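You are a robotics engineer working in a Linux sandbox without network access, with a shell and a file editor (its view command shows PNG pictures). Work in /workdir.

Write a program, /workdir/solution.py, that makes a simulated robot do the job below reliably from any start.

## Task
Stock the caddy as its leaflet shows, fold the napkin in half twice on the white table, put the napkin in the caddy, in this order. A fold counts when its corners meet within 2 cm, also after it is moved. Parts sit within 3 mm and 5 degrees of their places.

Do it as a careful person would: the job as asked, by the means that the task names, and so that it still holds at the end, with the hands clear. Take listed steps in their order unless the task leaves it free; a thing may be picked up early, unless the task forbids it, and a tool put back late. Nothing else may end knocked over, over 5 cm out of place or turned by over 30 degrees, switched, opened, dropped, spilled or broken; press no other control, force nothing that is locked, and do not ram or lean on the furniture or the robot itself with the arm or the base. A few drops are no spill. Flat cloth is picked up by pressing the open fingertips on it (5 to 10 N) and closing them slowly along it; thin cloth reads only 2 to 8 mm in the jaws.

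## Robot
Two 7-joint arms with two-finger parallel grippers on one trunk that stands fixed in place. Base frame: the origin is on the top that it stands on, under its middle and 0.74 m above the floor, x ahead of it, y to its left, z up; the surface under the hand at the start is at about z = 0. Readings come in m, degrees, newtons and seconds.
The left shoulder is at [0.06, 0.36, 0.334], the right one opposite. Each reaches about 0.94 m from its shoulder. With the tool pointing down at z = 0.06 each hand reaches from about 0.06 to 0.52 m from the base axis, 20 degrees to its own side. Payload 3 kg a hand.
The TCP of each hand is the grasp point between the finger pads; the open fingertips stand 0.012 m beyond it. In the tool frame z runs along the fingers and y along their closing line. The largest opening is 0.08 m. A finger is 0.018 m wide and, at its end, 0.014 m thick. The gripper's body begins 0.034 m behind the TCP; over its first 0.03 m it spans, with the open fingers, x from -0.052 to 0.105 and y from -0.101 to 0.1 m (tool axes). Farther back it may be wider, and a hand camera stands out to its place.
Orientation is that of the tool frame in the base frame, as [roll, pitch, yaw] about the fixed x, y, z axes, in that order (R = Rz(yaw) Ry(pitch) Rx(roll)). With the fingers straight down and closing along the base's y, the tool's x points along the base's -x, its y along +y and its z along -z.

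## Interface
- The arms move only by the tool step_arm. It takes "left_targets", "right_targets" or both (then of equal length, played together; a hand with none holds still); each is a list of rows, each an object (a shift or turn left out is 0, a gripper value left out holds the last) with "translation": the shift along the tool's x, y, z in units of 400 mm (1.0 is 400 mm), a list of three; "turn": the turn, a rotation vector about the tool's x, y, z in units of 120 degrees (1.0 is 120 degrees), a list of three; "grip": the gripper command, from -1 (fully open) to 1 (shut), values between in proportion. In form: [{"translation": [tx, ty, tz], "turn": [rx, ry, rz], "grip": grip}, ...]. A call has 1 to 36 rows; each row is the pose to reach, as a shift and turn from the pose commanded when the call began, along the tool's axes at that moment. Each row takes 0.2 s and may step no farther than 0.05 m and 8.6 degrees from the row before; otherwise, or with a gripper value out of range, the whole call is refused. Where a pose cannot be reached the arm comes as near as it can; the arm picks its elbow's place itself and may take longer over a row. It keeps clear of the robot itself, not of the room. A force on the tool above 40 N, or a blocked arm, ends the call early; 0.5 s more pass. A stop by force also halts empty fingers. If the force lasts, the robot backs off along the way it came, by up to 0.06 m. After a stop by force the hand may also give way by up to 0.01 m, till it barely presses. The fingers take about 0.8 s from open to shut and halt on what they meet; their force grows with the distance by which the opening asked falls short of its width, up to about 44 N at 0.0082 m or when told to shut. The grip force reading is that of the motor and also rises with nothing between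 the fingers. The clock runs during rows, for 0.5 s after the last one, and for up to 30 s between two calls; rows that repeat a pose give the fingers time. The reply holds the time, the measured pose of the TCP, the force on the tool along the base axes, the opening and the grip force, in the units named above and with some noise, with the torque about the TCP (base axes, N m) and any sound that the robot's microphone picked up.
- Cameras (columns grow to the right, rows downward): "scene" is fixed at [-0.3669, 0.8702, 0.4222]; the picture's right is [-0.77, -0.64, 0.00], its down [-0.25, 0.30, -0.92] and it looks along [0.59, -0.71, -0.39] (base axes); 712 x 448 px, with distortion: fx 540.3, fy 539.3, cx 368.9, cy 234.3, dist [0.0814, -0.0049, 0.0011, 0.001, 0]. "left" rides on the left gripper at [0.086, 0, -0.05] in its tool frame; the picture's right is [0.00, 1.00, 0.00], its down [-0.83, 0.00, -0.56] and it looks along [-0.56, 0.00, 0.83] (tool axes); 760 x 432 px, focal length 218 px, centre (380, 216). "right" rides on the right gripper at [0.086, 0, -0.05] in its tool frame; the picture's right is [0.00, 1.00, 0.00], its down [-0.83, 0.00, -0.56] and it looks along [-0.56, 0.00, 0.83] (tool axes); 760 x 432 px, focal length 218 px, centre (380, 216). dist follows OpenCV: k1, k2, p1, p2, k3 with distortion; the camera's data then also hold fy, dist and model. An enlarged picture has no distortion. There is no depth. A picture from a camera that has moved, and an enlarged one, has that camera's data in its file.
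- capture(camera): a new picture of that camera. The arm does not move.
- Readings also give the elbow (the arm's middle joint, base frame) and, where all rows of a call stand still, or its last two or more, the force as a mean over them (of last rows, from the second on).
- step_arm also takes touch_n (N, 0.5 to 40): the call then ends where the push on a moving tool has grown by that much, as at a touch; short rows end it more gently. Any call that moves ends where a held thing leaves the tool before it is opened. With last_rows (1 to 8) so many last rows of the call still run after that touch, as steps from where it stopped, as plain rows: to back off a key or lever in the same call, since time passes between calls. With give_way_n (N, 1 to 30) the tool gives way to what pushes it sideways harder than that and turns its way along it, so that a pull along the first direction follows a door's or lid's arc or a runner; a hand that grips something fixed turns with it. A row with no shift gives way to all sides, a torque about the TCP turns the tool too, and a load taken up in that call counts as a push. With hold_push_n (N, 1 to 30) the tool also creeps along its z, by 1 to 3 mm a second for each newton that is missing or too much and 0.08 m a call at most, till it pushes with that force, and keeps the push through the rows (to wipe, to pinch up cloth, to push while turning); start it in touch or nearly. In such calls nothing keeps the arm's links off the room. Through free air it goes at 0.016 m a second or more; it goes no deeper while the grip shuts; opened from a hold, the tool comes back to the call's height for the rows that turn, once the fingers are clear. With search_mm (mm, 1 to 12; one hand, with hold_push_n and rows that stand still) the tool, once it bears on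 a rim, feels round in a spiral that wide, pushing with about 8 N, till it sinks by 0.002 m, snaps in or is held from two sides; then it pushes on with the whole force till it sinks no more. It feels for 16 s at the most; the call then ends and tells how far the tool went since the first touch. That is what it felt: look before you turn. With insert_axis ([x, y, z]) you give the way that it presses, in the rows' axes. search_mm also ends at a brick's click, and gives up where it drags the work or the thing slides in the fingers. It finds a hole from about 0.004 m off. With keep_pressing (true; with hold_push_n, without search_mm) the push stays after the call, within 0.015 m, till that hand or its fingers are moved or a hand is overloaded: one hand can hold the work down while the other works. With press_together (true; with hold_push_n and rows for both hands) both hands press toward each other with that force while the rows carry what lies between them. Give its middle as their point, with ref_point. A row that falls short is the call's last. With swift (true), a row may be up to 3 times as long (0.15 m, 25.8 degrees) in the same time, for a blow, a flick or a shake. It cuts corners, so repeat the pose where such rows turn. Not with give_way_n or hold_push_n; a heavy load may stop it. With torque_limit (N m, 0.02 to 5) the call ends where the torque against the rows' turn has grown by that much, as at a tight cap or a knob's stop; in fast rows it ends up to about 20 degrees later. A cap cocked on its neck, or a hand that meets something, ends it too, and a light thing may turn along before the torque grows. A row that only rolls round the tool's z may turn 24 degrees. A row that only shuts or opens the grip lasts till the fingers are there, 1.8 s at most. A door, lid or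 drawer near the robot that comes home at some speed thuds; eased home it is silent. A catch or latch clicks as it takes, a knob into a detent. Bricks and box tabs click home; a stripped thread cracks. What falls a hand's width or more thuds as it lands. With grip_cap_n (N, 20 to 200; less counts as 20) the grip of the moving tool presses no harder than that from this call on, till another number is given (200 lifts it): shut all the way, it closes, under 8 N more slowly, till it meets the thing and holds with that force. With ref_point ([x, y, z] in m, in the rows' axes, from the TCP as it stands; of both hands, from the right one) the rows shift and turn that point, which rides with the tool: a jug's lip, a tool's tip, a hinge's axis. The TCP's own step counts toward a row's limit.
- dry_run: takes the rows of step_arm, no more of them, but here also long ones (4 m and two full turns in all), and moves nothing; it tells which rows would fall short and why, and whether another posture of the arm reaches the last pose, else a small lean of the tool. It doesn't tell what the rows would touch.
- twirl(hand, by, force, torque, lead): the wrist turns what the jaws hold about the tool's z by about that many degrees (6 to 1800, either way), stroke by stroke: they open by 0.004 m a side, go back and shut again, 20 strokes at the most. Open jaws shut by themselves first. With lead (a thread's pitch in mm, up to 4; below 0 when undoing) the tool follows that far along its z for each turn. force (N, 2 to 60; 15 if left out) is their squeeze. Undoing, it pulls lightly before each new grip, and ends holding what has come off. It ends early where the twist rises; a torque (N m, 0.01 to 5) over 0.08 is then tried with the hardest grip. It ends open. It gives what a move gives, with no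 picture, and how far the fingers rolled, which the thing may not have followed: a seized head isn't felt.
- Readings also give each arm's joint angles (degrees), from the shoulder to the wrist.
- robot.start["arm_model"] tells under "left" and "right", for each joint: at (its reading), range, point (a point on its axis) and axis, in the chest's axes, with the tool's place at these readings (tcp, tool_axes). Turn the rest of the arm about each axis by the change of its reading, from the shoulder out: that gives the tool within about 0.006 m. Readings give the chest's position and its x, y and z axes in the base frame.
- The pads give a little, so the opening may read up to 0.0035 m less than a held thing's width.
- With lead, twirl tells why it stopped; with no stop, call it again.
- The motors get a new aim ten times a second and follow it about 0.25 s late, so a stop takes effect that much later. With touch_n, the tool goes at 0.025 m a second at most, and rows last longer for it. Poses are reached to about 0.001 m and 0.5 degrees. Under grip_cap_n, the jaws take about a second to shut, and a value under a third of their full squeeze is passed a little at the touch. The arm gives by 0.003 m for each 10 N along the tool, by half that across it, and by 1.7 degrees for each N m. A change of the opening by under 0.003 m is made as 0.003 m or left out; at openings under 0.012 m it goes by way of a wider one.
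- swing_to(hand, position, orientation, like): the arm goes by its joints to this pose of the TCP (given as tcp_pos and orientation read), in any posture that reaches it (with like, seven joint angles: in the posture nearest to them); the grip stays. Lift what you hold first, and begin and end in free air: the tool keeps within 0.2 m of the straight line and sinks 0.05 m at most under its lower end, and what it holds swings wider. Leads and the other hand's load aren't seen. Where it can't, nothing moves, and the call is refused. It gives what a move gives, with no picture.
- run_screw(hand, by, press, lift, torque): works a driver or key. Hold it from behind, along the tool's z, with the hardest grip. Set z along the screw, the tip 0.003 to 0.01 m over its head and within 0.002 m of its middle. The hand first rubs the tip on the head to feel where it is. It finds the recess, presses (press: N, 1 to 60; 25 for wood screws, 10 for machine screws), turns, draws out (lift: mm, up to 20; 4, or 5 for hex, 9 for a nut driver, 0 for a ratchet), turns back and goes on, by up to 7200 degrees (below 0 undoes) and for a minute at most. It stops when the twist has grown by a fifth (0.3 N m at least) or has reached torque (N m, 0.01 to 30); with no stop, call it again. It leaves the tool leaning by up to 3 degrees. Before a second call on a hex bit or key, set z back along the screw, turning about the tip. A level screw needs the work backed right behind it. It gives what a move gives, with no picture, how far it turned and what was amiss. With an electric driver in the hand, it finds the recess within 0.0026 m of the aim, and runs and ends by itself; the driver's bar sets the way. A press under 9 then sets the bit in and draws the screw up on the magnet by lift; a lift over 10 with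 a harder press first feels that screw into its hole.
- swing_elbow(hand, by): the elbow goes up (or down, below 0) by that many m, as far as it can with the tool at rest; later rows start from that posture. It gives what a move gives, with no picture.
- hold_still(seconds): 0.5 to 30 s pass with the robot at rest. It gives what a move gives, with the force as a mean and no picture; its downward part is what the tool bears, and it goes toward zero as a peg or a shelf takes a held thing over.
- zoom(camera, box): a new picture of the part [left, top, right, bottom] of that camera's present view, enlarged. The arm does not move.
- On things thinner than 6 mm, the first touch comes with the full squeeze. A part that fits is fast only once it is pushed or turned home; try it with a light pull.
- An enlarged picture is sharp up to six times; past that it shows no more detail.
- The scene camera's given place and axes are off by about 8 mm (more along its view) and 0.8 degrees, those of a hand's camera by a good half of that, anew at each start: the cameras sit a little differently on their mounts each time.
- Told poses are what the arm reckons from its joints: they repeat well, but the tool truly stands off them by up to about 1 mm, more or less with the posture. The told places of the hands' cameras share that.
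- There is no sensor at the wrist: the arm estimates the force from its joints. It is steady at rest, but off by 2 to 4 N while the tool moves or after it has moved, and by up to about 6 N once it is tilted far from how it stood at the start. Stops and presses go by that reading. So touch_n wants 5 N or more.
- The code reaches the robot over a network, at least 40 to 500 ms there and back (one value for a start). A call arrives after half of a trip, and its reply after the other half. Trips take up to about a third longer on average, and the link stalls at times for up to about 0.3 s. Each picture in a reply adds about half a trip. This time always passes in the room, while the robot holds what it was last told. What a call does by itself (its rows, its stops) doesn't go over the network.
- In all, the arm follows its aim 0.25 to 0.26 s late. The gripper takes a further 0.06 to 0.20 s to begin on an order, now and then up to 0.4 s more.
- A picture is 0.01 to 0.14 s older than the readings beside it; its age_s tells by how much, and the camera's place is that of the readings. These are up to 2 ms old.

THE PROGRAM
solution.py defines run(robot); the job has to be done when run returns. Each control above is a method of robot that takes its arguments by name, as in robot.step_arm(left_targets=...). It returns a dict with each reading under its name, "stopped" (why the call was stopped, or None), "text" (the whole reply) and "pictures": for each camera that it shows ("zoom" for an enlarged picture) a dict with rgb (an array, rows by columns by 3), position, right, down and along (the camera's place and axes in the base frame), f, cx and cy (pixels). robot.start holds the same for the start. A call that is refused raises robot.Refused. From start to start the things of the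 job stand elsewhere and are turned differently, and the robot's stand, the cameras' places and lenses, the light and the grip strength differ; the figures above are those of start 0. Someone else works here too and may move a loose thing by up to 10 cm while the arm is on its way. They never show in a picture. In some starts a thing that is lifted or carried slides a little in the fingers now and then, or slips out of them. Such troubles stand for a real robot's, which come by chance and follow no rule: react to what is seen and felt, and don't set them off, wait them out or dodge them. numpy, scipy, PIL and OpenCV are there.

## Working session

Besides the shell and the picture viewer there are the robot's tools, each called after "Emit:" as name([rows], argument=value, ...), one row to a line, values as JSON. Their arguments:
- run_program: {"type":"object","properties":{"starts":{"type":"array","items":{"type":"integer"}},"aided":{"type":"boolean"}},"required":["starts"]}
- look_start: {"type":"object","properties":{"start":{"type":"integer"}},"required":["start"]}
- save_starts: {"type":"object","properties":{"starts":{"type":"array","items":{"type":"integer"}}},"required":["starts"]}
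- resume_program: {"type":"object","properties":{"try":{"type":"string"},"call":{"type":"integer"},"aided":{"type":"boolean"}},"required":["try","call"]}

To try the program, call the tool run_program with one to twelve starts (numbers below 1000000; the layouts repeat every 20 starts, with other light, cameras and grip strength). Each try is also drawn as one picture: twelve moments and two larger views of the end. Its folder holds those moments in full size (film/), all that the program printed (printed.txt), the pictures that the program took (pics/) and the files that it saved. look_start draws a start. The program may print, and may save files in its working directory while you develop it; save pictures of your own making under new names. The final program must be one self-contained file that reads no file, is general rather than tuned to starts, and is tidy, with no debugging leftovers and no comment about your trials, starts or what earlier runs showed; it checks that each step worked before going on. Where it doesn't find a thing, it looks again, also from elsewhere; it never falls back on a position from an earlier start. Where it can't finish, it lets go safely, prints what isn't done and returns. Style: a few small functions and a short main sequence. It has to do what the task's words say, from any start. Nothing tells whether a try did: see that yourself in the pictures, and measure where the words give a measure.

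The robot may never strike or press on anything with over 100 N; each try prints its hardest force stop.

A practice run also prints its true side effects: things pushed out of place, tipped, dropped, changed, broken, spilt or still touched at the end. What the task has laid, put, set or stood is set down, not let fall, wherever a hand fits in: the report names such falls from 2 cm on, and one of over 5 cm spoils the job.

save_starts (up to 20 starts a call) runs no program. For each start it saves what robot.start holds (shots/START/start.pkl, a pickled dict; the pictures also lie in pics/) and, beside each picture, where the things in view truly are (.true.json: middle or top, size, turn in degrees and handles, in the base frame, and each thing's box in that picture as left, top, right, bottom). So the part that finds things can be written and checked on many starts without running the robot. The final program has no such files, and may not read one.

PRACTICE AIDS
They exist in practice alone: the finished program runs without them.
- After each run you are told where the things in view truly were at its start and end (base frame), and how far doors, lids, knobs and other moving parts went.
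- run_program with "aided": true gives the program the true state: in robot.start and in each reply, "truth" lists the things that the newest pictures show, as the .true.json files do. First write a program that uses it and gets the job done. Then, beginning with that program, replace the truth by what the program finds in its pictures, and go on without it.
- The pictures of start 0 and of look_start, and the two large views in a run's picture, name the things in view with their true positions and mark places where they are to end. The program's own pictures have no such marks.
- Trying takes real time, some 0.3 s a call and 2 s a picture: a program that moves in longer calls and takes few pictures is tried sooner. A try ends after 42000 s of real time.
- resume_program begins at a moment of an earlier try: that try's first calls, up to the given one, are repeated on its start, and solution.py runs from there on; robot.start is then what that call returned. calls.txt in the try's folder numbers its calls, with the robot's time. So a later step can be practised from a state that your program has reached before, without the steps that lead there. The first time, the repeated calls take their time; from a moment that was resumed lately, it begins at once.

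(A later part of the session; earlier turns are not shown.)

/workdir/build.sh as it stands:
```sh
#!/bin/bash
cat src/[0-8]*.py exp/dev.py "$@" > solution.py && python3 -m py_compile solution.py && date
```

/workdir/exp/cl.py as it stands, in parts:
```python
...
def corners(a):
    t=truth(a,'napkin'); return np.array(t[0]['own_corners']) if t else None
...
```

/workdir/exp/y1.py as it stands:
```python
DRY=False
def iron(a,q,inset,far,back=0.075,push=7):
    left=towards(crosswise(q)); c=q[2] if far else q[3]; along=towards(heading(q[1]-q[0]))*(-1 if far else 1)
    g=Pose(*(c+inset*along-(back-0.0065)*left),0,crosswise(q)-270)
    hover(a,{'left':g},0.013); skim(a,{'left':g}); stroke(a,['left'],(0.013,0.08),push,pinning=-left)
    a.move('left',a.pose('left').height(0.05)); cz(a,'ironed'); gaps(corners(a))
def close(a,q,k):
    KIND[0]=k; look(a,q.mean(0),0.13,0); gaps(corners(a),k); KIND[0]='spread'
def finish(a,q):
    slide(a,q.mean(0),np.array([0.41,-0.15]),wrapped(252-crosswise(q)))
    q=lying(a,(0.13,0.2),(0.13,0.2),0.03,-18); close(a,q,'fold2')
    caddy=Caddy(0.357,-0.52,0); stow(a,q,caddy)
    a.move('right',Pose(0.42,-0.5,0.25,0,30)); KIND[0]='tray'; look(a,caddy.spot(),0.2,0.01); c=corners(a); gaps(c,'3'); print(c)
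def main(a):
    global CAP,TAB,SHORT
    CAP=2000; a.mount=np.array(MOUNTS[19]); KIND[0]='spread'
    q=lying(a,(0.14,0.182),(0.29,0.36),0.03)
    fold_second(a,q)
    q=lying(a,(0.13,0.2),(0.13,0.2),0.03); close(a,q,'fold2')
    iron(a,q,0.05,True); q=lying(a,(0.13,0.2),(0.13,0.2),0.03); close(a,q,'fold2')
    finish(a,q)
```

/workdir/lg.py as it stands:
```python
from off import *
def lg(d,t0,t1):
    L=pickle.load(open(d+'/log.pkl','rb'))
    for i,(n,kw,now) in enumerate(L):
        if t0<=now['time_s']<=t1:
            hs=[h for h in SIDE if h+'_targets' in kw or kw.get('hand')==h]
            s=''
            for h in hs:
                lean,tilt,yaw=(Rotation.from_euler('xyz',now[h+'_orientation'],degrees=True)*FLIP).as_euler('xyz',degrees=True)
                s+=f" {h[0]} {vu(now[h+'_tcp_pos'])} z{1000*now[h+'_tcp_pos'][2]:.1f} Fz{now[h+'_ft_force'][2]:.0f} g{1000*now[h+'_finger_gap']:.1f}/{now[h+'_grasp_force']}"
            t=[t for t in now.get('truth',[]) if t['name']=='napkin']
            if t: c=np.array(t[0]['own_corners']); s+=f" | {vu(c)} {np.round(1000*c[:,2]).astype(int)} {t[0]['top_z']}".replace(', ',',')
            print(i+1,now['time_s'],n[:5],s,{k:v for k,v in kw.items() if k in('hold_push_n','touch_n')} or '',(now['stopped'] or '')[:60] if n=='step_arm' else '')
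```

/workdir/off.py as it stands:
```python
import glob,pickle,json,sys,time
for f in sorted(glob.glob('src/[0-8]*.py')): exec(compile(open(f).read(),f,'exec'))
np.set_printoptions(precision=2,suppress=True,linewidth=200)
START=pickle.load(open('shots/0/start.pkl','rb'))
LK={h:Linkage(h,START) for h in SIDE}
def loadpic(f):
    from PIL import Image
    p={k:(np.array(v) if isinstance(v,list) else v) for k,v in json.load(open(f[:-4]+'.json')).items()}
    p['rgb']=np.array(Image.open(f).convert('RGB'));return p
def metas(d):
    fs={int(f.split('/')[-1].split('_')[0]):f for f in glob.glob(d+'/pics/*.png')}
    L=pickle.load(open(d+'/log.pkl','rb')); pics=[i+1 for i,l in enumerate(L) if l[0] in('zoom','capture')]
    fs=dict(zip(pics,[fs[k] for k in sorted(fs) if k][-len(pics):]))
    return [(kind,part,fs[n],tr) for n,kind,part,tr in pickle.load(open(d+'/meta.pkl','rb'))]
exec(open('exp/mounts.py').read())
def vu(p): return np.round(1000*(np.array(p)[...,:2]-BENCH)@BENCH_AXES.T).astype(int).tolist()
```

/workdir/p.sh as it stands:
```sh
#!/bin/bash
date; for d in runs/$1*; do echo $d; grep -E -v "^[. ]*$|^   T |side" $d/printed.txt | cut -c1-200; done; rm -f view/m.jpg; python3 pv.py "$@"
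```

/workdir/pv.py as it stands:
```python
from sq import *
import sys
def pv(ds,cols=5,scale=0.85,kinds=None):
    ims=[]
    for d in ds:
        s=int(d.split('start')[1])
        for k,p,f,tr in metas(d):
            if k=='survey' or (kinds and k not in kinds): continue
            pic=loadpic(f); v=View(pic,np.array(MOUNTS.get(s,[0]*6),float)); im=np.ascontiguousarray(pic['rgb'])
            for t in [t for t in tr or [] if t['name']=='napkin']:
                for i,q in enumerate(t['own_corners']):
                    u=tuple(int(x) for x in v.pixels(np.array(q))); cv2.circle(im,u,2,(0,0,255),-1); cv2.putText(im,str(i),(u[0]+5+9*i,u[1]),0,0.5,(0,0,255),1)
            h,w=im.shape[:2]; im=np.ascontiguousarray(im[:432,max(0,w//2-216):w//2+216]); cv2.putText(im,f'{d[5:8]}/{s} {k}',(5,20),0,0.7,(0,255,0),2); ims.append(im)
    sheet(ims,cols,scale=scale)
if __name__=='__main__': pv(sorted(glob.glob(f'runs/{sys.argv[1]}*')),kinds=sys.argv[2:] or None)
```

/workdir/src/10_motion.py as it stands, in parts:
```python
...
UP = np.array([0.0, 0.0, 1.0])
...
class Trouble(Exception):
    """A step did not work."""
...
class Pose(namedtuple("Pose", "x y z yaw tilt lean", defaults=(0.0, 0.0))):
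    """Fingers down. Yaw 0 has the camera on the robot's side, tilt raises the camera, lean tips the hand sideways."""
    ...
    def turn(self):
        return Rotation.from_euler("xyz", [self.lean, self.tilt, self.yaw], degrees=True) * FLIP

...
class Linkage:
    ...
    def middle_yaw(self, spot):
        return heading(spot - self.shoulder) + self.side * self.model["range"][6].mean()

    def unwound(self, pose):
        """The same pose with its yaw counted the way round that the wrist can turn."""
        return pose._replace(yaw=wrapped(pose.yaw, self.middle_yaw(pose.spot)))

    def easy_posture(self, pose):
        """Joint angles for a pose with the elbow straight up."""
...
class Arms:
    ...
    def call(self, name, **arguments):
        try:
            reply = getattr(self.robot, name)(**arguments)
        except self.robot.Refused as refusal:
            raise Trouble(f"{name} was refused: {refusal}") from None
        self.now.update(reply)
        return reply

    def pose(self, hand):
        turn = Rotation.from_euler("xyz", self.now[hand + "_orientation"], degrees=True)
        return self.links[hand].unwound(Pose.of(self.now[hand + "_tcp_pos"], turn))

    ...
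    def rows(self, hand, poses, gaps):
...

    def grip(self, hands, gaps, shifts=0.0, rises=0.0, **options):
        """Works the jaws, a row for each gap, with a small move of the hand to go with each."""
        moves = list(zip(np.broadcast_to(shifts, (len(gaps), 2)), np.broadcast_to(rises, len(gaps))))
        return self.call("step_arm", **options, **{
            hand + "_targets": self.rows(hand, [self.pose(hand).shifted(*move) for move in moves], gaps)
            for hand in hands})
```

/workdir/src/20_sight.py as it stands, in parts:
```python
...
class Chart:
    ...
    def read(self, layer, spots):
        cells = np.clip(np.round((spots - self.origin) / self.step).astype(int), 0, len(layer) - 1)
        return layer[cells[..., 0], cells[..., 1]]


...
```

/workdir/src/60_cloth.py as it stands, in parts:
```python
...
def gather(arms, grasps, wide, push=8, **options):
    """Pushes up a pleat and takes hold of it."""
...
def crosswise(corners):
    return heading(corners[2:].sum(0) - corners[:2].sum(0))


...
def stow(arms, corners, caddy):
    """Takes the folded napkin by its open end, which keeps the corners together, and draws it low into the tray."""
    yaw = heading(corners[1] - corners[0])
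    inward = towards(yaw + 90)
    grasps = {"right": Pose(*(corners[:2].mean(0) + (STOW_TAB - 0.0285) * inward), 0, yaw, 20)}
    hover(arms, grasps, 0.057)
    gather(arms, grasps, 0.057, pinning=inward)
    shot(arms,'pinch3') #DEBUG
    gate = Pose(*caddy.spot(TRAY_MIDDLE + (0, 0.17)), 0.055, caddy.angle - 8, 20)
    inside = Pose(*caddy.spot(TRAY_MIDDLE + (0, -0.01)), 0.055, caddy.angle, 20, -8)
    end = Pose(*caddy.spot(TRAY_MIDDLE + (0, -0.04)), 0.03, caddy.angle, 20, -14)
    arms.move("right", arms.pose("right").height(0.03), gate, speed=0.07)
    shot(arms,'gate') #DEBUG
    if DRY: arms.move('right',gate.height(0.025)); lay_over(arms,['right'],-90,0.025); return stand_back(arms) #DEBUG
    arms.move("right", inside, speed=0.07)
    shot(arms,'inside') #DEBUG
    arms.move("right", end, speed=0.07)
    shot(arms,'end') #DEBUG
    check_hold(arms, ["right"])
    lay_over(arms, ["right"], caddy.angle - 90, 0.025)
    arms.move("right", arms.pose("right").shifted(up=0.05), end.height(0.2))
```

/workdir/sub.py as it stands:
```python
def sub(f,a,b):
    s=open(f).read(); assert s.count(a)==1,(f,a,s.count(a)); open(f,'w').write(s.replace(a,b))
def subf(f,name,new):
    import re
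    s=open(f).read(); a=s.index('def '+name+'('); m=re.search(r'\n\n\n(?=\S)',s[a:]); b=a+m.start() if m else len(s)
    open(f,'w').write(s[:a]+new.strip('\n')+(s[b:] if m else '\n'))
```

View /workdir/view/m.jpg

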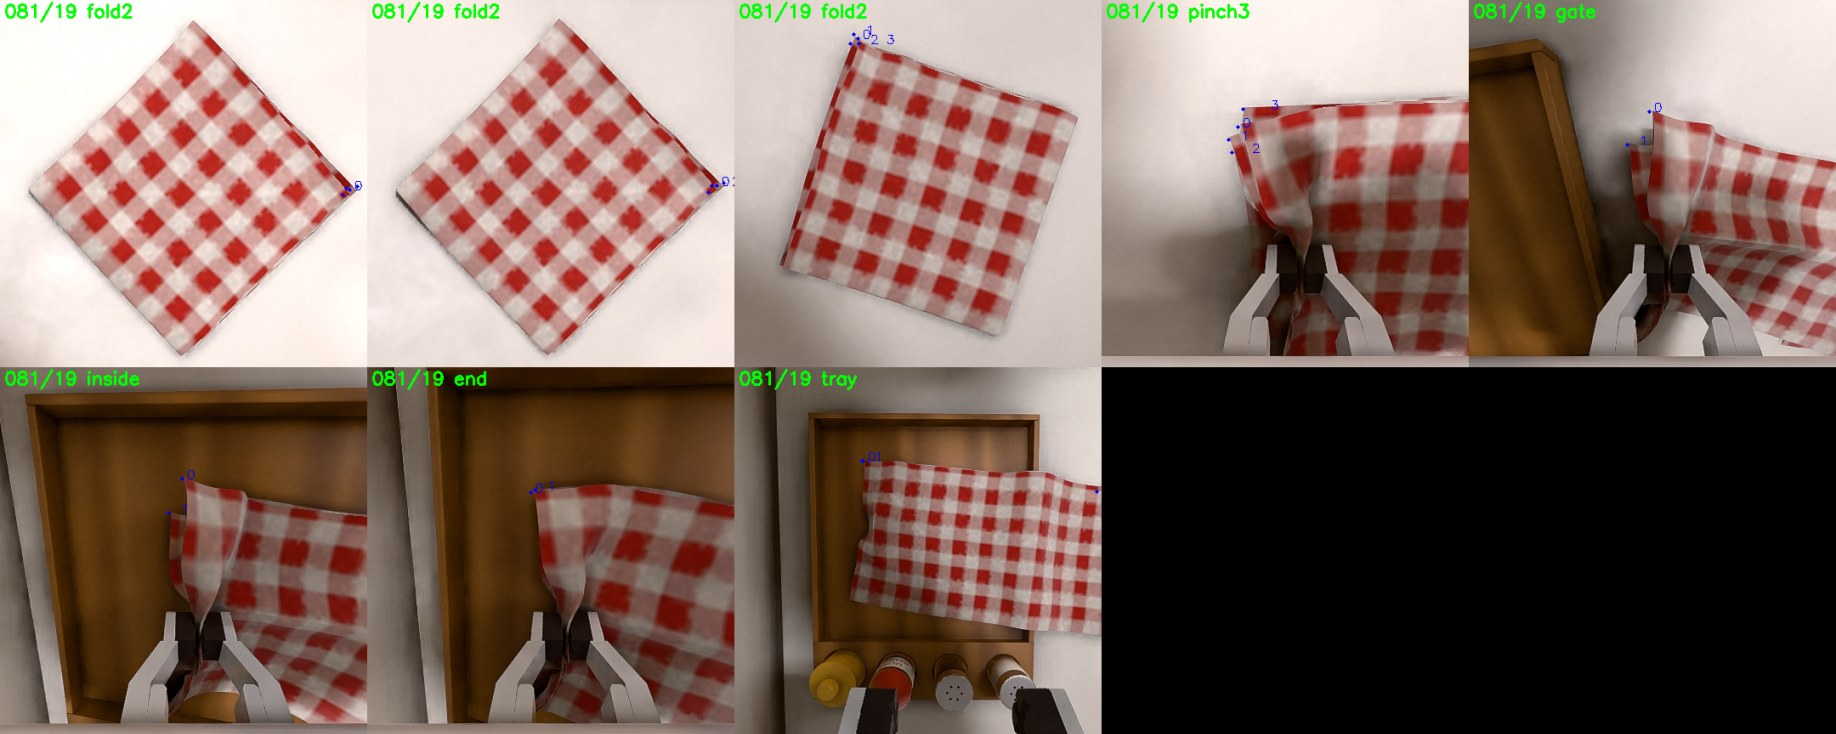

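```bash
cd /workdir; python3 - <<'E'
from lg import *
lg('runs/081_start19',445,535)
E
cat runs/081_start19/calls.txt | tail -30 | head -20
```

```text
7 449.0 step_  l [83, -174] z17.2 Fz9 g11.5/0.1 r [-35, -180] z13.1 Fz8 g11.9/0.1 | [[100,-178],[104,-176],[75,125],[77,120]] [1 5 1 1] 0.021 {'hold_push_n': 8} 
8 451.6 step_  l [83, -172] z17.2 Fz5 g3.6/24.3 r [-36, -180] z13.9 Fz2 g4.3/15.6 | [[99,-172],[102,-173],[75,125],[77,120]] [1 4 1 1] 0.022  
9 456.2 step_  l [60, 75] z47.4 Fz3 g3.2/24.3 r [-54, 63] z48.9 Fz-1 g4.3/15.9 | [[76,68],[80,67],[76,124],[77,120]] [33 37  1  1] 0.053  
10 457.3 step_  l [59, 79] z47.4 Fz3 g30.2/0.0 r [-54, 68] z49.3 Fz-1 g30.2/0.1 | [[79,66],[79,67],[75,125],[77,120]] [32 33  2  1] 0.036  
11 458.5 step_  l [56, 119] z77.3 Fz1 g30.2/0.1 r [-58, 107] z79.0 Fz-0 g30.2/0.1 | [[76,120],[77,125],[75,125],[77,120]] [11 13  2  1] 0.013  
12 460.4 step_  l [58, 105] z150.5 Fz1 g79.9/0.1 r [-67, 98] z149.6 Fz0 g79.9/0.1 | [[76,120],[77,125],[75,125],[77,120]] [11 13  2  1] 0.013  
13 461.5 step_  l [93, 168] z180.5 Fz-0 g79.9/0.2 | [[76,120],[77,125],[75,125],[77,120]] [11 13  2  1] 0.013  
14 463.6 swing  l [139, 243] z250.2 Fz-1 g79.9/0.0 | [[76,120],[77,125],[75,125],[77,120]] [11 13  2  1] 0.013  
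15 466.1 swing  r [51, -142] z290.2 Fz1 g79.9/0.1 | [[76,120],[77,125],[75,125],[77,120]] [11 13  2  1] 0.013  
16 466.1 zoom  | [[76,120],[77,125],[75,125],[77,120]] [11 13  2  1] 0.013  
17 466.1 zoom  | [[76,120],[77,125],[75,125],[77,120]] [11 13  2  1] 0.013  
18 469.2 swing  l [35, 58] z130.3 Fz1 g79.9/0.1 | [[76,120],[77,125],[75,125],[77,120]] [11 13  2  1] 0.013  
19 470.5 step_  l [34, 58] z44.8 Fz2 g13.3/0.0 | [[76,120],[77,125],[75,125],[77,120]] [11 13  2  1] 0.013  
20 471.3 step_  l [35, 58] z19.1 Fz0 g13.3/0.1 | [[76,120],[77,125],[75,125],[77,120]] [11 13  2  1] 0.013  
21 476.8 step_  l [32, 90] z15.3 Fz8 g79.2/0.1 | [[71,177],[73,180],[71,179],[73,175]] [11 12  2  1] 0.012 {'hold_push_n': 7} 
22 477.8 step_  l [31, 92] z47.4 Fz-1 g79.9/0.1 | [[72,176],[73,179],[71,179],[73,175]] [10 12  2  1] 0.012  
23 479.3 step_  l [32, 92] z150.5 Fz-0 g79.9/0.1 | [[72,176],[73,179],[71,179],[73,175]] [10 12  2  1] 0.012  
24 481.9 swing  l [138, 243] z250.4 Fz1 g79.9/0.0 | [[72,176],[73,179],[71,179],[73,175]] [10 12  2  1] 0.012  
25 482.7 swing  r [51, -141] z290.0 Fz1 g79.9/0.1 | [[72,176],[73,179],[71,179],[73,175]] [10 12  2  1] 0.012  
26 482.7 zoom  | [[72,176],[73,179],[71,179],[73,175]] [10 12  2  1] 0.012  
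27 482.7 zoom  | [[72,176],[73,179],[71,179],[73,175]] [10 12  2  1] 0.012  
28 485.8 swing  r [-143, -357] z240.3 Fz1 g79.9/0.0 | [[72,176],[73,179],[71,179],[73,175]] [10 12  2  1] 0.012  
29 487.9 swing  l [1, 91] z129.8 Fz1 g79.9/0.1 | [[72,176],[73,179],[71,179],[73,175]] [10 12  2  1] 0.012  
30 489.2 step_  l [2, 91] z44.5 Fz2 g69.8/0.1 | [[72,176],[73,179],[71,179],[73,175]] [10 12  2  1] 0.012  
31 490.1 step_  l [1, 91] z19.9 Fz2 g69.8/0.1 | [[72,176],[73,179],[71,179],[73,175]] [10 12  2  1] 0.012  
32 491.7 step_  l [1, 91] z14.9 Fz6 g69.8/0.0 | [[72,175],[72,178],[70,179],[73,174]] [11 13  2  1] 0.013 {'hold_push_n': 8} 
33 499.2 step_  l [12, -31] z15.0 Fz8 g69.8/0.0 | [[-94,-6],[-97,-7],[-97,-9],[-94,-5]] [11 13  1  1] 0.013 {'hold_push_n': 8} 
34 500.0 step_  l [14, -30] z44.9 Fz-1 g69.8/0.1 | [[-93,-5],[-97,-6],[-97,-9],[-93,-4]] [11 13  1  1] 0.013  
35 501.5 step_  l [13, -31] z151.0 Fz-1 g79.9/0.0 | [[-93,-5],[-97,-6],[-97,-9],[-93,-4]] [11 13  1  1] 0.013  
36 503.9 swing  l [138, 244] z250.4 Fz-1 g79.9/0.2 | [[-93,-5],[-97,-6],[-97,-9],[-93,-4]] [11 13  1  1] 0.013  
37 505.8 swing  r [51, -140] z290.9 Fz0 g79.9/0.0 | [[-93,-5],[-97,-6],[-97,-9],[-93,-4]] [11 13  1  1] 0.013  
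38 505.8 zoom  | [[-93,-5],[-97,-6],[-97,-9],[-93,-4]] [11 13  1  1] 0.013  
39 505.8 zoom  | [[-93,-5],[-97,-6],[-97,-9],[-93,-4]] [11 13  1  1] 0.013  
40 509.0 swing  r [-44, -70] z129.6 Fz0 g79.9/0.0 | [[-93,-5],[-97,-6],[-97,-9],[-93,-4]] [11 13  1  1] 0.013  
41 510.3 step_  r [-43, -70] z44.8 Fz-0 g56.9/0.0 | [[-93,-5],[-97,-6],[-97,-9],[-93,-4]] [11 13  1  1] 0.013  
42 511.2 step_  r [-45, -69] z21.2 Fz1 g56.9/0.2 | [[-93,-5],[-97,-6],[-97,-9],[-93,-4]] [11 13  1  1] 0.013  
43 515.4 step_  r [-26, -59] z16.7 Fz8 g12.2/1.5 | [[-88,-13],[-88,-21],[-86,-31],[-91,-9]] [12 14  1  4] 0.029 {'hold_push_n': 8} 
44 522.0 step_  r [-26, -58] z17.8 Fz1 g4.7/7.2 | [[-80,-11],[-88,-19],[-85,-27],[-90,-6]] [34 12  5  4] 0.034  
45 523.6 step_  r [-26, -58] z17.9 Fz1 g5.0/4.1 | [[-82,-11],[-88,-20],[-86,-26],[-90,-6]] [31 10  1  4] 0.036  
46 524.7 step_  r [-26, -58] z18.0 Fz1 g4.0/19.1 | [[-81,-11],[-88,-20],[-85,-27],[-90,-6]] [32  9  1  4] 0.036  
47 524.7 captu  | [[-81,-11],[-88,-20],[-85,-27],[-90,-6]] [32  9  1  4] 0.036  
48 528.5 step_  r [-178, -131] z55.2 Fz-1 g4.0/19.2 | [[-234,-80],[-235,-101],[-92,-24],[-92,-5]] [50 17  1  2] 0.06  
49 528.5 captu  | [[-234,-80],[-235,-101],[-92,-24],[-92,-5]] [50 17  1  2] 0.06  
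50 532.1 step_  r [-295, -269] z54.3 Fz1 g4.0/19.1 | [[-359,-229],[-356,-248],[-173,-63],[-153,-39]] [53 15  1  1] 0.06  
51 532.1 captu  | [[-359,-229],[-355,-249],[-173,-63],[-153,-39]] [52 14  1  1] 0.06  
52 533.5 step_  r [-312, -292] z29.4 Fz-1 g4.0/19.4 | [[-380,-266],[-383,-267],[-199,-82],[-180,-56]] [25 11  1  1] 0.038  
53 533.5 captu  | [[-380,-266],[-383,-267],[-199,-82],[-180,-56]] [26 11  1  1] 0.038  
278 485.8 s swing_to
279 487.9 s swing_to
280 489.2 s step_arm
281 490.1 s step_arm
282 491.7 s step_arm
283 499.2 s step_arm
284 500.0 s step_arm
285 501.5 s step_arm
286 503.9 s swing_to
287 505.8 s swing_to
288 505.9 s zoom
289 506.2 s zoom
290 509.0 s swing_to
291 510.3 s step_arm
292 511.2 s step_arm
293 515.4 s step_arm
294 522.0 s step_arm
295 523.6 s step_arm
296 524.7 s step_arm
297 524.8 s capture
```

```bash
cd /workdir
python3 - <<'E'
from sub import *
subf_src=open('src/10_motion.py').read()
i=subf_src.index('    def grip(self')
open('src/10_motion.py','w').write(subf_src[:i]+'''    def grip(self, hands, gaps, shifts=0.0, rises=0.0, leans=0.0, **options):
        """Works the jaws, a row for each gap, with a small move of the hand to go with each."""
        moves = np.zeros((len(gaps), 6))
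        moves[:, :2], moves[:, 2], moves[:, 5] = shifts, rises, leans
        return self.call("step_arm", **options, **{
            hand + "_targets": self.rows(hand, [Pose(*pose) for pose in self.pose(hand) + moves], gaps)
            for hand in hands})
''')
subf('src/60_cloth.py','stroke','''def straddle(step, gap):
    """The lean that puts the right fingertip so much lower than the left one."""
    return np.degrees(step / (gap + 0.014))


def stroke(arms, hands, widths, push, pinning=(0.0, 0.0), step=0.0):
    """Works the jaws through the widths with the fingertips pressed on the cloth. The pinning finger stays put."""
    gaps = np.r_[[widths[0]] * 4, np.linspace(*widths, int(np.ptp(widths) / 0.0036) + 2)]
    shifts, leans = np.outer(gaps[0] - gaps, pinning) / 2, straddle(step, gaps) - straddle(step, gaps[0])
    down = arms.pose([*hands][-1]).turn.inv().apply(-UP).tolist()
    stopped = arms.grip(hands, gaps, shifts, 0.0, leans, hold_push_n=push, insert_axis=down)["stopped"]
    if stopped and "left the tool" not in stopped:
        raise Trouble(f"a pinch ended early: {stopped}")
    return stopped
''')
sub('src/60_cloth.py','* inward), 0, yaw, 20)}','* inward), 0, yaw, 20, straddle(0.003, 0.057))}')
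sub('src/60_cloth.py','gather(arms, grasps, 0.057, pinning=inward)','gather(arms, grasps, 0.057, pinning=inward, step=0.003)')
sub('exp/y1.py','0,crosswise(q)-270)\n','0,crosswise(q)-90,0,straddle(0.003,0.013))\n')
sub('exp/y1.py','pinning=-left)','pinning=-left,step=0.003)')
sub('exp/y1.py',"iron(a,q,0.05,True)","iron(a,q,0.08,True,0.082)")
sub('exp/y1.py',"    iron(a,q,0.08,True,0.082); q=","    if np.ptp(corners(a)[:,:2],axis=0).max()>0.025: iron(a,q,0.08,True,0.082); q=")
E
./build.sh exp/mounts.py exp/cl.py exp/y1.py; python3 - <<'E'
from off import *
for y in (45,-135):
  p=Pose(0.34,-0.09,0.02,y,0,5); print(LK['left'].unwound(p).yaw, LK['left'].middle_yaw(p.spot), LK['left'].easy_posture(p), LK['left'].model['range'][6])
E
```

```text
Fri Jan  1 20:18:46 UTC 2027
45.000000000000014 -103.09390073264744 [ 57.75  32.17   0.25 125.51   2.15  27.22 101.  ] [-209.  119.]
-135.0 -103.09390073264744 [ 58.85  31.13  -0.87 131.87  -3.27  12.16 -73.72] [-209.  119.]
```

Emit:
resume_program(try="079_start19", call=250, aided=true)

```text
start 19: the program ran to its end; ended at 539 s after 59 calls; force stops 0; side effects: none; picture: runs/082_start19/film.png
truly, at the start (base frame, m): white salt shaker middle [0.402, -0.447, 0.04], turned 90.0 degrees; black pepper shaker middle [0.402, -0.52, 0.04], turned 90.0 degrees; hot sauce bottle middle [0.402, -0.593, 0.064], turned -90.0 degrees; honey pot middle [0.328, -0.56, 0.031], turned 90.0 degrees; honey pot lid middle [0.328, -0.48, 0.021], turned 90.0 degrees; steel shaker cap middle [0.254, -0.447, 0.014], turned 90.0 degrees; steel shaker cap middle [0.254, -0.52, 0.014], turned 90.0 degrees; black sauce cap middle [0.254, -0.593, 0.015], turned 90.0 degrees; napkin middle [0.411, -0.239, 0.024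], its own corners [[0.364, -0.354, 0.004], [0.411, -0.261, 0.001], [0.502, -0.132, 0.001], [0.342, -0.228, 0.006]], 22% lying open; white table top [0.365, -0.085, 0.0], turned -90.0 degrees; caddy top [0.328, -0.52, 0.006], turned -90.0 degrees; wooden table caddy middle [0.357, -0.52, 0.011], turned -90.0 degrees; leaflet middle [0.654, 0.254, 0.133], turned -98.0 degrees
truly, at the end (base frame, m): white salt shaker middle [0.478, -0.433, 0.04], turned 92.0 degrees; black pepper shaker middle [0.478, -0.49, 0.04], turned 89.0 degrees; hot sauce bottle middle [0.478, -0.549, 0.064], turned -90.0 degrees; honey pot middle [0.478, -0.606, 0.031], turned 90.0 degrees; honey pot lid middle [0.478, -0.606, 0.065], turned 90.0 degrees; steel shaker cap middle [0.478, -0.433, 0.072], turned 93.0 degrees; steel shaker cap middle [0.478, -0.49, 0.072], turned 87.0 degrees; black sauce cap middle [0.478, -0.549, 0.115], turned 90.0 degrees; napkin middle [0.316, -0.489, 0.019], its own corners [[0.24, -0.528, 0.013], [0.257, -0.598, 0.014], [0.276, -0.53, 0.007], [0.298, -0.378, 0.029]], 26% lying open; white table top [0.365, -0.085, 0.0], turned -90.0 degrees; caddy top [0.328, -0.52, 0.006], turned -90.0 degrees; wooden table caddy middle [0.357, -0.52, 0.011], turned -90.0 degrees; blue shorts middle [0.334, 0.352, 0.04], its own corners (two of the hem, then the upper outer ends) [[0.391, 0.168, 0.034], [0.407, 0.186, 0.042], [0.487, 0.3, 0.033], [0.487, 0.289, 0.042]], the middle of its top edge [0.495, 0.48, 0.048], 33% lying open; folded beige shorts middle [0.346, 0.325, 0.024], turned -89.0 degrees; folded grey shorts middle [0.338, 0.322, 0.008], turned -91.0 degrees; leaflet middle [0.654, 0.254, 0.133], turned -98.0 degrees
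```

```bash
cd /workdir; ./p.sh 082 fold2 pinch3 gate inside end tray; python3 - <<'E'
from lg import *
lg('runs/082_start19',490,560)
E
```

```text
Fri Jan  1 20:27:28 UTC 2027
runs/082_start19
   shape [167, 334, 163, 329] [1, 6, 4, 2] 6 dg 3
   pinch ('right', [-37, -179], 45, 0, 0.004, 24) ('left', [82, -173], 45, 33, 0.0032, 24) 451
   pinched [[99,-173],[102,-176],[76,126],[77,121]] [0 4 1 1] 0.021
   down [[77,66],[79,67],[75,125],[77,121]] [32 37  1  1] 0.054
   off [[81,67],[84,71],[74,126],[77,121]] [6 8 1 1] 0.017
   shape [164, 163, 165, 162] [9, 3, 4, 1] 8 dg 8
   GAPS fold2 {'01': 4, '02': 58, '03': 53, '12': 56, '13': 51, '23': 5}
   ironed [[83,61],[82,102],[74,123],[77,118]] [ 5 21  1  1] 0.022
   GAPS  {'01': 44, '02': 62, '03': 57, '12': 29, '13': 26, '23': 5}
   shape [165, 163, 165, 163] [10, 2, 4, 1] 9 dg 6
   GAPS fold2 {'01': 44, '02': 62, '03': 57, '12': 29, '13': 26, '23': 5}
   slid [4, 33] [13, -31] 117
   shape [166, 164, 165, 162] [4, 1, 10, 2] 8 dg 4
   GAPS fold2 {'01': 44, '02': 62, '03': 58, '12': 28, '13': 25, '23': 5}
   reshut [('right', 0.0097, 24.0)]
   reshut [('right', 0.0029, 5.6)]
   pinch ('right', [-25, -57], -20, 20, 0.0025, 22) 524
   GAPS 3 {'01': 72, '02': 36, '12': 70}
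[[ 0.24  -0.528  0.013]
 [ 0.257 -0.598  0.014]
 [ 0.276 -0.53   0.007]
 [ 0.298 -0.378  0.029]]
real 469.85749101638794 20:27:07
30 491.0 step_  l [5, 32] z45.6 Fz-1 g69.8/0.0 | [[83,61],[82,102],[74,123],[77,118]] [ 5 21  1  1] 0.022  
31 491.9 step_  l [3, 33] z18.8 Fz1 g69.8/0.0 | [[83,61],[81,102],[74,123],[77,118]] [ 5 21  1  1] 0.022  
32 493.5 step_  l [3, 32] z15.4 Fz8 g70.2/0.8 | [[82,60],[81,102],[74,123],[77,118]] [ 5 21  2  1] 0.022 {'hold_push_n': 8} 
33 500.0 step_  l [13, -32] z15.0 Fz8 g69.8/0.0 | [[-46,26],[-84,6],[-99,-8],[-96,-4]] [ 5 21  2  1] 0.022 {'hold_push_n': 8} 
34 500.8 step_  l [14, -30] z45.4 Fz-0 g69.8/0.0 | [[-47,26],[-84,6],[-99,-9],[-96,-4]] [ 5 20  1  1] 0.022  
35 502.3 step_  l [13, -31] z150.3 Fz-2 g79.9/0.0 | [[-47,26],[-84,6],[-99,-9],[-96,-4]] [ 5 20  1  1] 0.022  
36 504.8 swing  l [138, 243] z250.5 Fz0 g79.9/0.0 | [[-47,26],[-84,6],[-99,-9],[-96,-4]] [ 5 20  1  1] 0.022  
37 507.4 swing  r [51, -141] z289.8 Fz0 g79.9/0.0 | [[-47,26],[-84,6],[-99,-9],[-96,-4]] [ 5 20  1  1] 0.022  
38 507.4 zoom  | [[-47,26],[-84,6],[-99,-9],[-96,-4]] [ 5 20  1  1] 0.022  
39 507.4 zoom  | [[-47,26],[-84,6],[-99,-9],[-96,-4]] [ 5 20  1  1] 0.022  
40 510.7 swing  r [-43, -68] z129.9 Fz1 g79.9/0.1 | [[-47,26],[-84,6],[-99,-9],[-96,-4]] [ 5 20  1  1] 0.022  
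41 511.9 step_  r [-43, -69] z45.0 Fz1 g56.9/0.0 | [[-47,26],[-84,6],[-99,-9],[-96,-4]] [ 5 20  1  1] 0.022  
42 512.8 step_  r [-43, -68] z21.1 Fz1 g56.9/0.0 | [[-47,26],[-84,6],[-99,-9],[-96,-4]] [ 5 20  1  1] 0.022  
43 517.0 step_  r [-24, -57] z16.5 Fz7 g13.0/9.6 | [[-40,23],[-51,8],[-92,-24],[-89,-14]] [ 5 23  2  1] 0.043 {'hold_push_n': 8} 
44 519.3 step_  r [-25, -57] z18.1 Fz3 g9.7/24.0 | [[-39,26],[-73,2],[-90,-17],[-87,-8]] [ 5 27  1  1] 0.035  
45 520.7 step_  r [-25, -57] z18.2 Fz3 g13.3/3.3 | [[-39,28],[-72,7],[-90,-14],[-86,-5]] [ 4 19  1  1] 0.037  
46 521.8 step_  r [-25, -57] z18.5 Fz3 g2.9/5.6 | [[-37,28],[-22,4],[-83,-26],[-86,-5]] [ 8 26  1  4] 0.035  
47 523.1 step_  r [-25, -56] z18.5 Fz3 g6.8/0.4 | [[-36,30],[-34,10],[-86,-20],[-87,-4]] [ 5 23  2  3] 0.032  
48 524.1 step_  r [-25, -57] z18.1 Fz3 g2.5/22.0 | [[-39,29],[-30,7],[-84,-24],[-87,-4]] [ 5 25  1  4] 0.034  
49 524.1 captu  | [[-39,29],[-30,7],[-84,-24],[-87,-4]] [ 5 25  1  4] 0.034  
50 527.9 step_  r [-178, -132] z54.3 Fz-0 g2.5/21.4 | [[-199,-50],[-179,-76],[-237,-105],[-241,-63]] [22 42  5  3] 0.065  
51 527.9 captu  | [[-199,-50],[-179,-76],[-237,-105],[-241,-63]] [21 42  5  3] 0.065  
52 531.4 step_  r [-294, -268] z55.2 Fz-0 g2.5/21.9 | [[-330,-190],[-306,-213],[-307,-221],[-240,-120]] [17 41  7  1] 0.066  
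53 531.4 captu  | [[-331,-191],[-306,-213],[-307,-221],[-240,-120]] [17 41  7  1] 0.066  
54 532.8 step_  r [-313, -293] z30.7 Fz-0 g2.5/22.4 | [[-361,-214],[-341,-236],[-331,-236],[-220,-133]] [16 28  7 31] 0.068  
55 532.8 captu  | [[-361,-214],[-341,-236],[-331,-236],[-220,-133]] [15 27  7 31] 0.068  
56 534.7 step_  r [-329, -312] z49.6 Fz-1 g39.6/0.0 | [[-360,-211],[-392,-276],[-334,-236],[-219,-133]] [13 13  7 29] 0.067  
57 536.3 step_  r [-314, -292] z200.9 Fz-1 g39.6/0.1 | [[-360,-211],[-392,-276],[-334,-236],[-219,-133]] [13 14  7 29] 0.067  
58 538.5 step_  r [-205, -305] z249.3 Fz-2 g39.6/0.1 | [[-360,-211],[-392,-276],[-334,-236],[-219,-133]] [13 14  7 29] 0.067  
59 538.5 zoom  | [[-360,-211],[-392,-276],[-334,-236],[-219,-133]] [13 14  7 29] 0.067  
```

View /workdir/view/m.jpg

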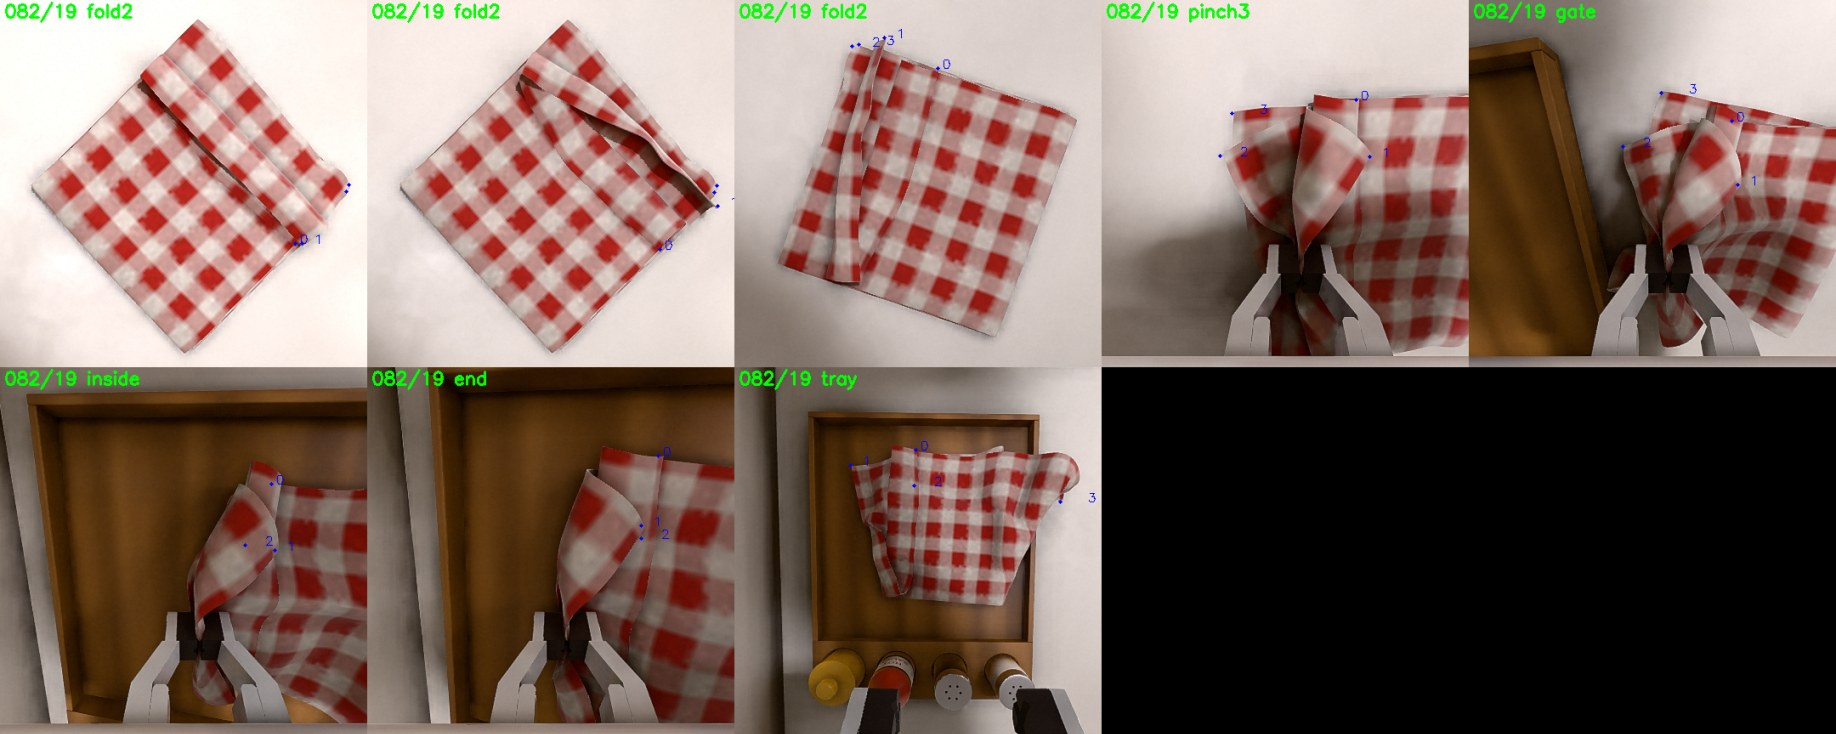

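```bash
cd /workdir; python3 - <<'E'
from lg import *
import re
for s in (6,9,18,19):
    d=f'runs/079_start{s}'; L=pickle.load(open(d+'/log.pkl','rb')); n=0
    for i,(nm,kw,now) in enumerate(L):
        b=L[i-1][2]
        if nm=='step_arm' and 'left_targets' in kw and 'right_targets' in kw and b['left_finger_gap']<0.01 and now['left_finger_gap']>0.035 and b['left_tcp_pos'][2]<0.025 and np.linalg.norm(np.array(now['left_tcp_pos'])-now['right_tcp_pos'])>0.2 and n<2:
            print('==',s); lg(d,b['time_s'],L[i+1][2]['time_s']); n+=1
E
```

```text
== 6
76 162.3 step_  l [-114, 67] z20.5 Fz3 g2.0/40.7 r [-116, -167] z23.6 Fz3 g1.9/40.6 | [[157,-233],[-84,-226],[-103,98],[126,100]] [ 1 13  9  4] 0.029  
77 163.9 step_  l [-149, 67] z40.3 Fz-0 g40.0/0.0 r [-151, -167] z42.5 Fz0 g40.0/0.0 | [[157,-232],[-99,-228],[-93,95],[126,100]] [ 1 19 10  4] 0.028  
78 166.3 step_  l [-69, 67] z149.9 Fz-1 g80.0/0.0 r [-71, -167] z149.7 Fz-0 g80.0/0.0 | [[157,-232],[-99,-229],[-93,95],[126,100]] [ 1 18  9  4] 0.028  
== 6
90 192.4 step_  l [-115, 139] z22.0 Fz-0 g2.0/41.2 r [-115, -168] z22.0 Fz0 g2.0/41.2 | [[-103,-179],[165,-175],[164,158],[-101,157]] [1 1 5 1] 0.025  
91 194.0 step_  l [-150, 139] z42.0 Fz1 g40.1/0.1 r [-150, -169] z42.0 Fz-0 g40.0/0.2 | [[-104,-179],[165,-175],[163,158],[-106,150]] [ 6  1  5 14] 0.014  
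92 195.4 step_  l [-69, 139] z149.4 Fz0 g80.0/0.2 r [-70, -168] z149.8 Fz-2 g80.0/0.0 | [[-104,-179],[165,-175],[163,158],[-107,150]] [ 6  1  5 15] 0.015  
== 9
55 113.9 step_  l [-116, 136] z20.9 Fz0 g2.2/32.9 r [-115, -167] z22.6 Fz1 g2.0/42.1 | [[165,-187],[-102,-181],[-101,151],[160,144]] [2 1 5 3] 0.025  
56 115.6 step_  l [-149, 136] z41.5 Fz0 g40.0/0.0 r [-150, -168] z41.9 Fz1 g39.6/0.0 | [[165,-186],[-108,-176],[-111,149],[158,144]] [ 2 11 12  3] 0.012  
57 117.8 step_  l [-70, 137] z149.8 Fz0 g80.1/0.0 r [-71, -169] z149.5 Fz1 g79.6/0.1 | [[165,-186],[-108,-176],[-112,150],[158,144]] [ 2 11 13  3] 0.013  
== 9
69 144.1 step_  l [-114, 135] z20.7 Fz0 g2.0/42.0 r [-116, -168] z23.3 Fz1 g2.0/42.5 | [[-104,-179],[166,-172],[165,158],[-101,155]] [3 1 5 2] 0.026  
70 145.8 step_  l [-150, 136] z41.0 Fz0 g40.0/0.1 r [-151, -168] z43.0 Fz2 g39.8/0.1 | [[-105,-175],[165,-171],[165,158],[-103,153]] [10  1  5  8] 0.01  
71 148.0 step_  l [-68, 135] z149.3 Fz-0 g80.1/0.1 r [-71, -169] z149.1 Fz2 g79.9/0.1 | [[-105,-175],[165,-171],[165,158],[-103,153]] [10  1  5  8] 0.01  
== 18
243 445.6 step_  l [-116, 128] z21.0 Fz-1 g2.2/31.3 r [-114, -169] z21.3 Fz0 g2.0/29.7 | [[-102,139],[154,140],[167,-186],[-102,-194]] [1 1 1 2] 0.025  
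244 447.3 step_  l [-150, 128] z40.8 Fz-2 g39.6/0.0 r [-149, -169] z41.6 Fz0 g40.0/0.1 | [[-106,136],[153,139],[165,-187],[-103,-191]] [2 1 1 2] 0.013  
245 449.1 step_  l [-70, 128] z150.1 Fz-1 g79.6/0.1 r [-68, -168] z150.8 Fz-0 g79.9/0.0 | [[-106,136],[153,139],[165,-187],[-103,-191]] [2 1 1 2] 0.013  
== 18
257 476.1 step_  l [-115, 133] z21.8 Fz0 g2.2/30.8 r [-115, -167] z20.8 Fz1 g2.2/30.9 | [[165,148],[-102,147],[-100,-183],[148,-169]] [1 1 2 1] 0.025  
258 477.8 step_  l [-150, 133] z41.9 Fz-0 g40.1/0.1 r [-149, -167] z40.6 Fz-0 g40.1/0.0 | [[165,148],[-103,145],[-103,-183],[148,-169]] [1 2 3 1] 0.009  
259 479.5 step_  l [-69, 133] z149.7 Fz0 g79.9/0.1 r [-69, -167] z150.5 Fz0 g79.9/0.1 | [[165,148],[-103,145],[-103,-183],[148,-169]] [1 2 3 1] 0.009  
== 19
187 301.1 step_  l [-114, 135] z20.7 Fz1 g2.2/24.4 r [-115, -168] z22.4 Fz-0 g2.2/23.8 | [[-101,-180],[159,-179],[167,154],[-100,150]] [1 1 1 1] 0.026  
188 302.9 step_  l [-149, 136] z41.0 Fz-1 g40.0/0.0 r [-150, -168] z41.7 Fz0 g40.0/0.0 | [[-106,-179],[159,-179],[167,154],[-104,148]] [ 9  1  1 10] 0.01  
189 304.6 step_  l [-68, 136] z149.1 Fz1 g79.9/0.0 r [-69, -168] z149.7 Fz0 g79.9/0.1 | [[-106,-179],[159,-179],[167,154],[-104,148]] [ 9  1  1 10] 0.01  
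== 19
203 341.6 step_  l [-115, 134] z21.5 Fz1 g2.2/23.9 r [-113, -168] z21.7 Fz1 g2.2/19.9 | [[166,-168],[-99,-178],[-115,154],[144,161]] [1 1 8 7] 0.026  
204 343.3 step_  l [-150, 134] z41.8 Fz0 g40.0/0.0 r [-149, -168] z41.9 Fz0 g40.0/0.0 | [[166,-168],[-100,-175],[-99,150],[144,161]] [ 1 10  1  7] 0.018  
205 345.5 step_  l [-70, 135] z150.2 Fz-0 g79.9/0.1 r [-70, -169] z149.3 Fz0 g79.9/0.1 | [[166,-168],[-100,-175],[-99,150],[144,161]] [ 1 10  1  7] 0.018  
```

```bash
cd /workdir && ls src exp | head -100 && wc -l src/*.py && cat build.sh
```

```text
exp:
cl.py
dev.py
e12.py
e14.py
e15.py
e16.py
e17.py
e18.py
e19.py
e20.py
e21.py
e22.py
e23.py
e24.py
f2.py
fold.py
mounts.py
old
p.py
v.py
v_fold2.py
w.py
w10.py
w2.py
w3.py
w4.py
w5.py
w6.py
w7.py
w8.py
w9.py
x1.py
y1.py

src:
10_motion.py
20_sight.py
30_parts.py
35_partsight.py
40_stock.py
50_clothsight.py
60_cloth.py
  234 src/10_motion.py
   79 src/20_sight.py
   52 src/30_parts.py
  106 src/35_partsight.py
  159 src/40_stock.py
   75 src/50_clothsight.py
  438 src/60_cloth.py
 1143 total
#!/bin/bash
cat src/[0-8]*.py exp/dev.py "$@" > solution.py && python3 -m py_compile solution.py && date
```

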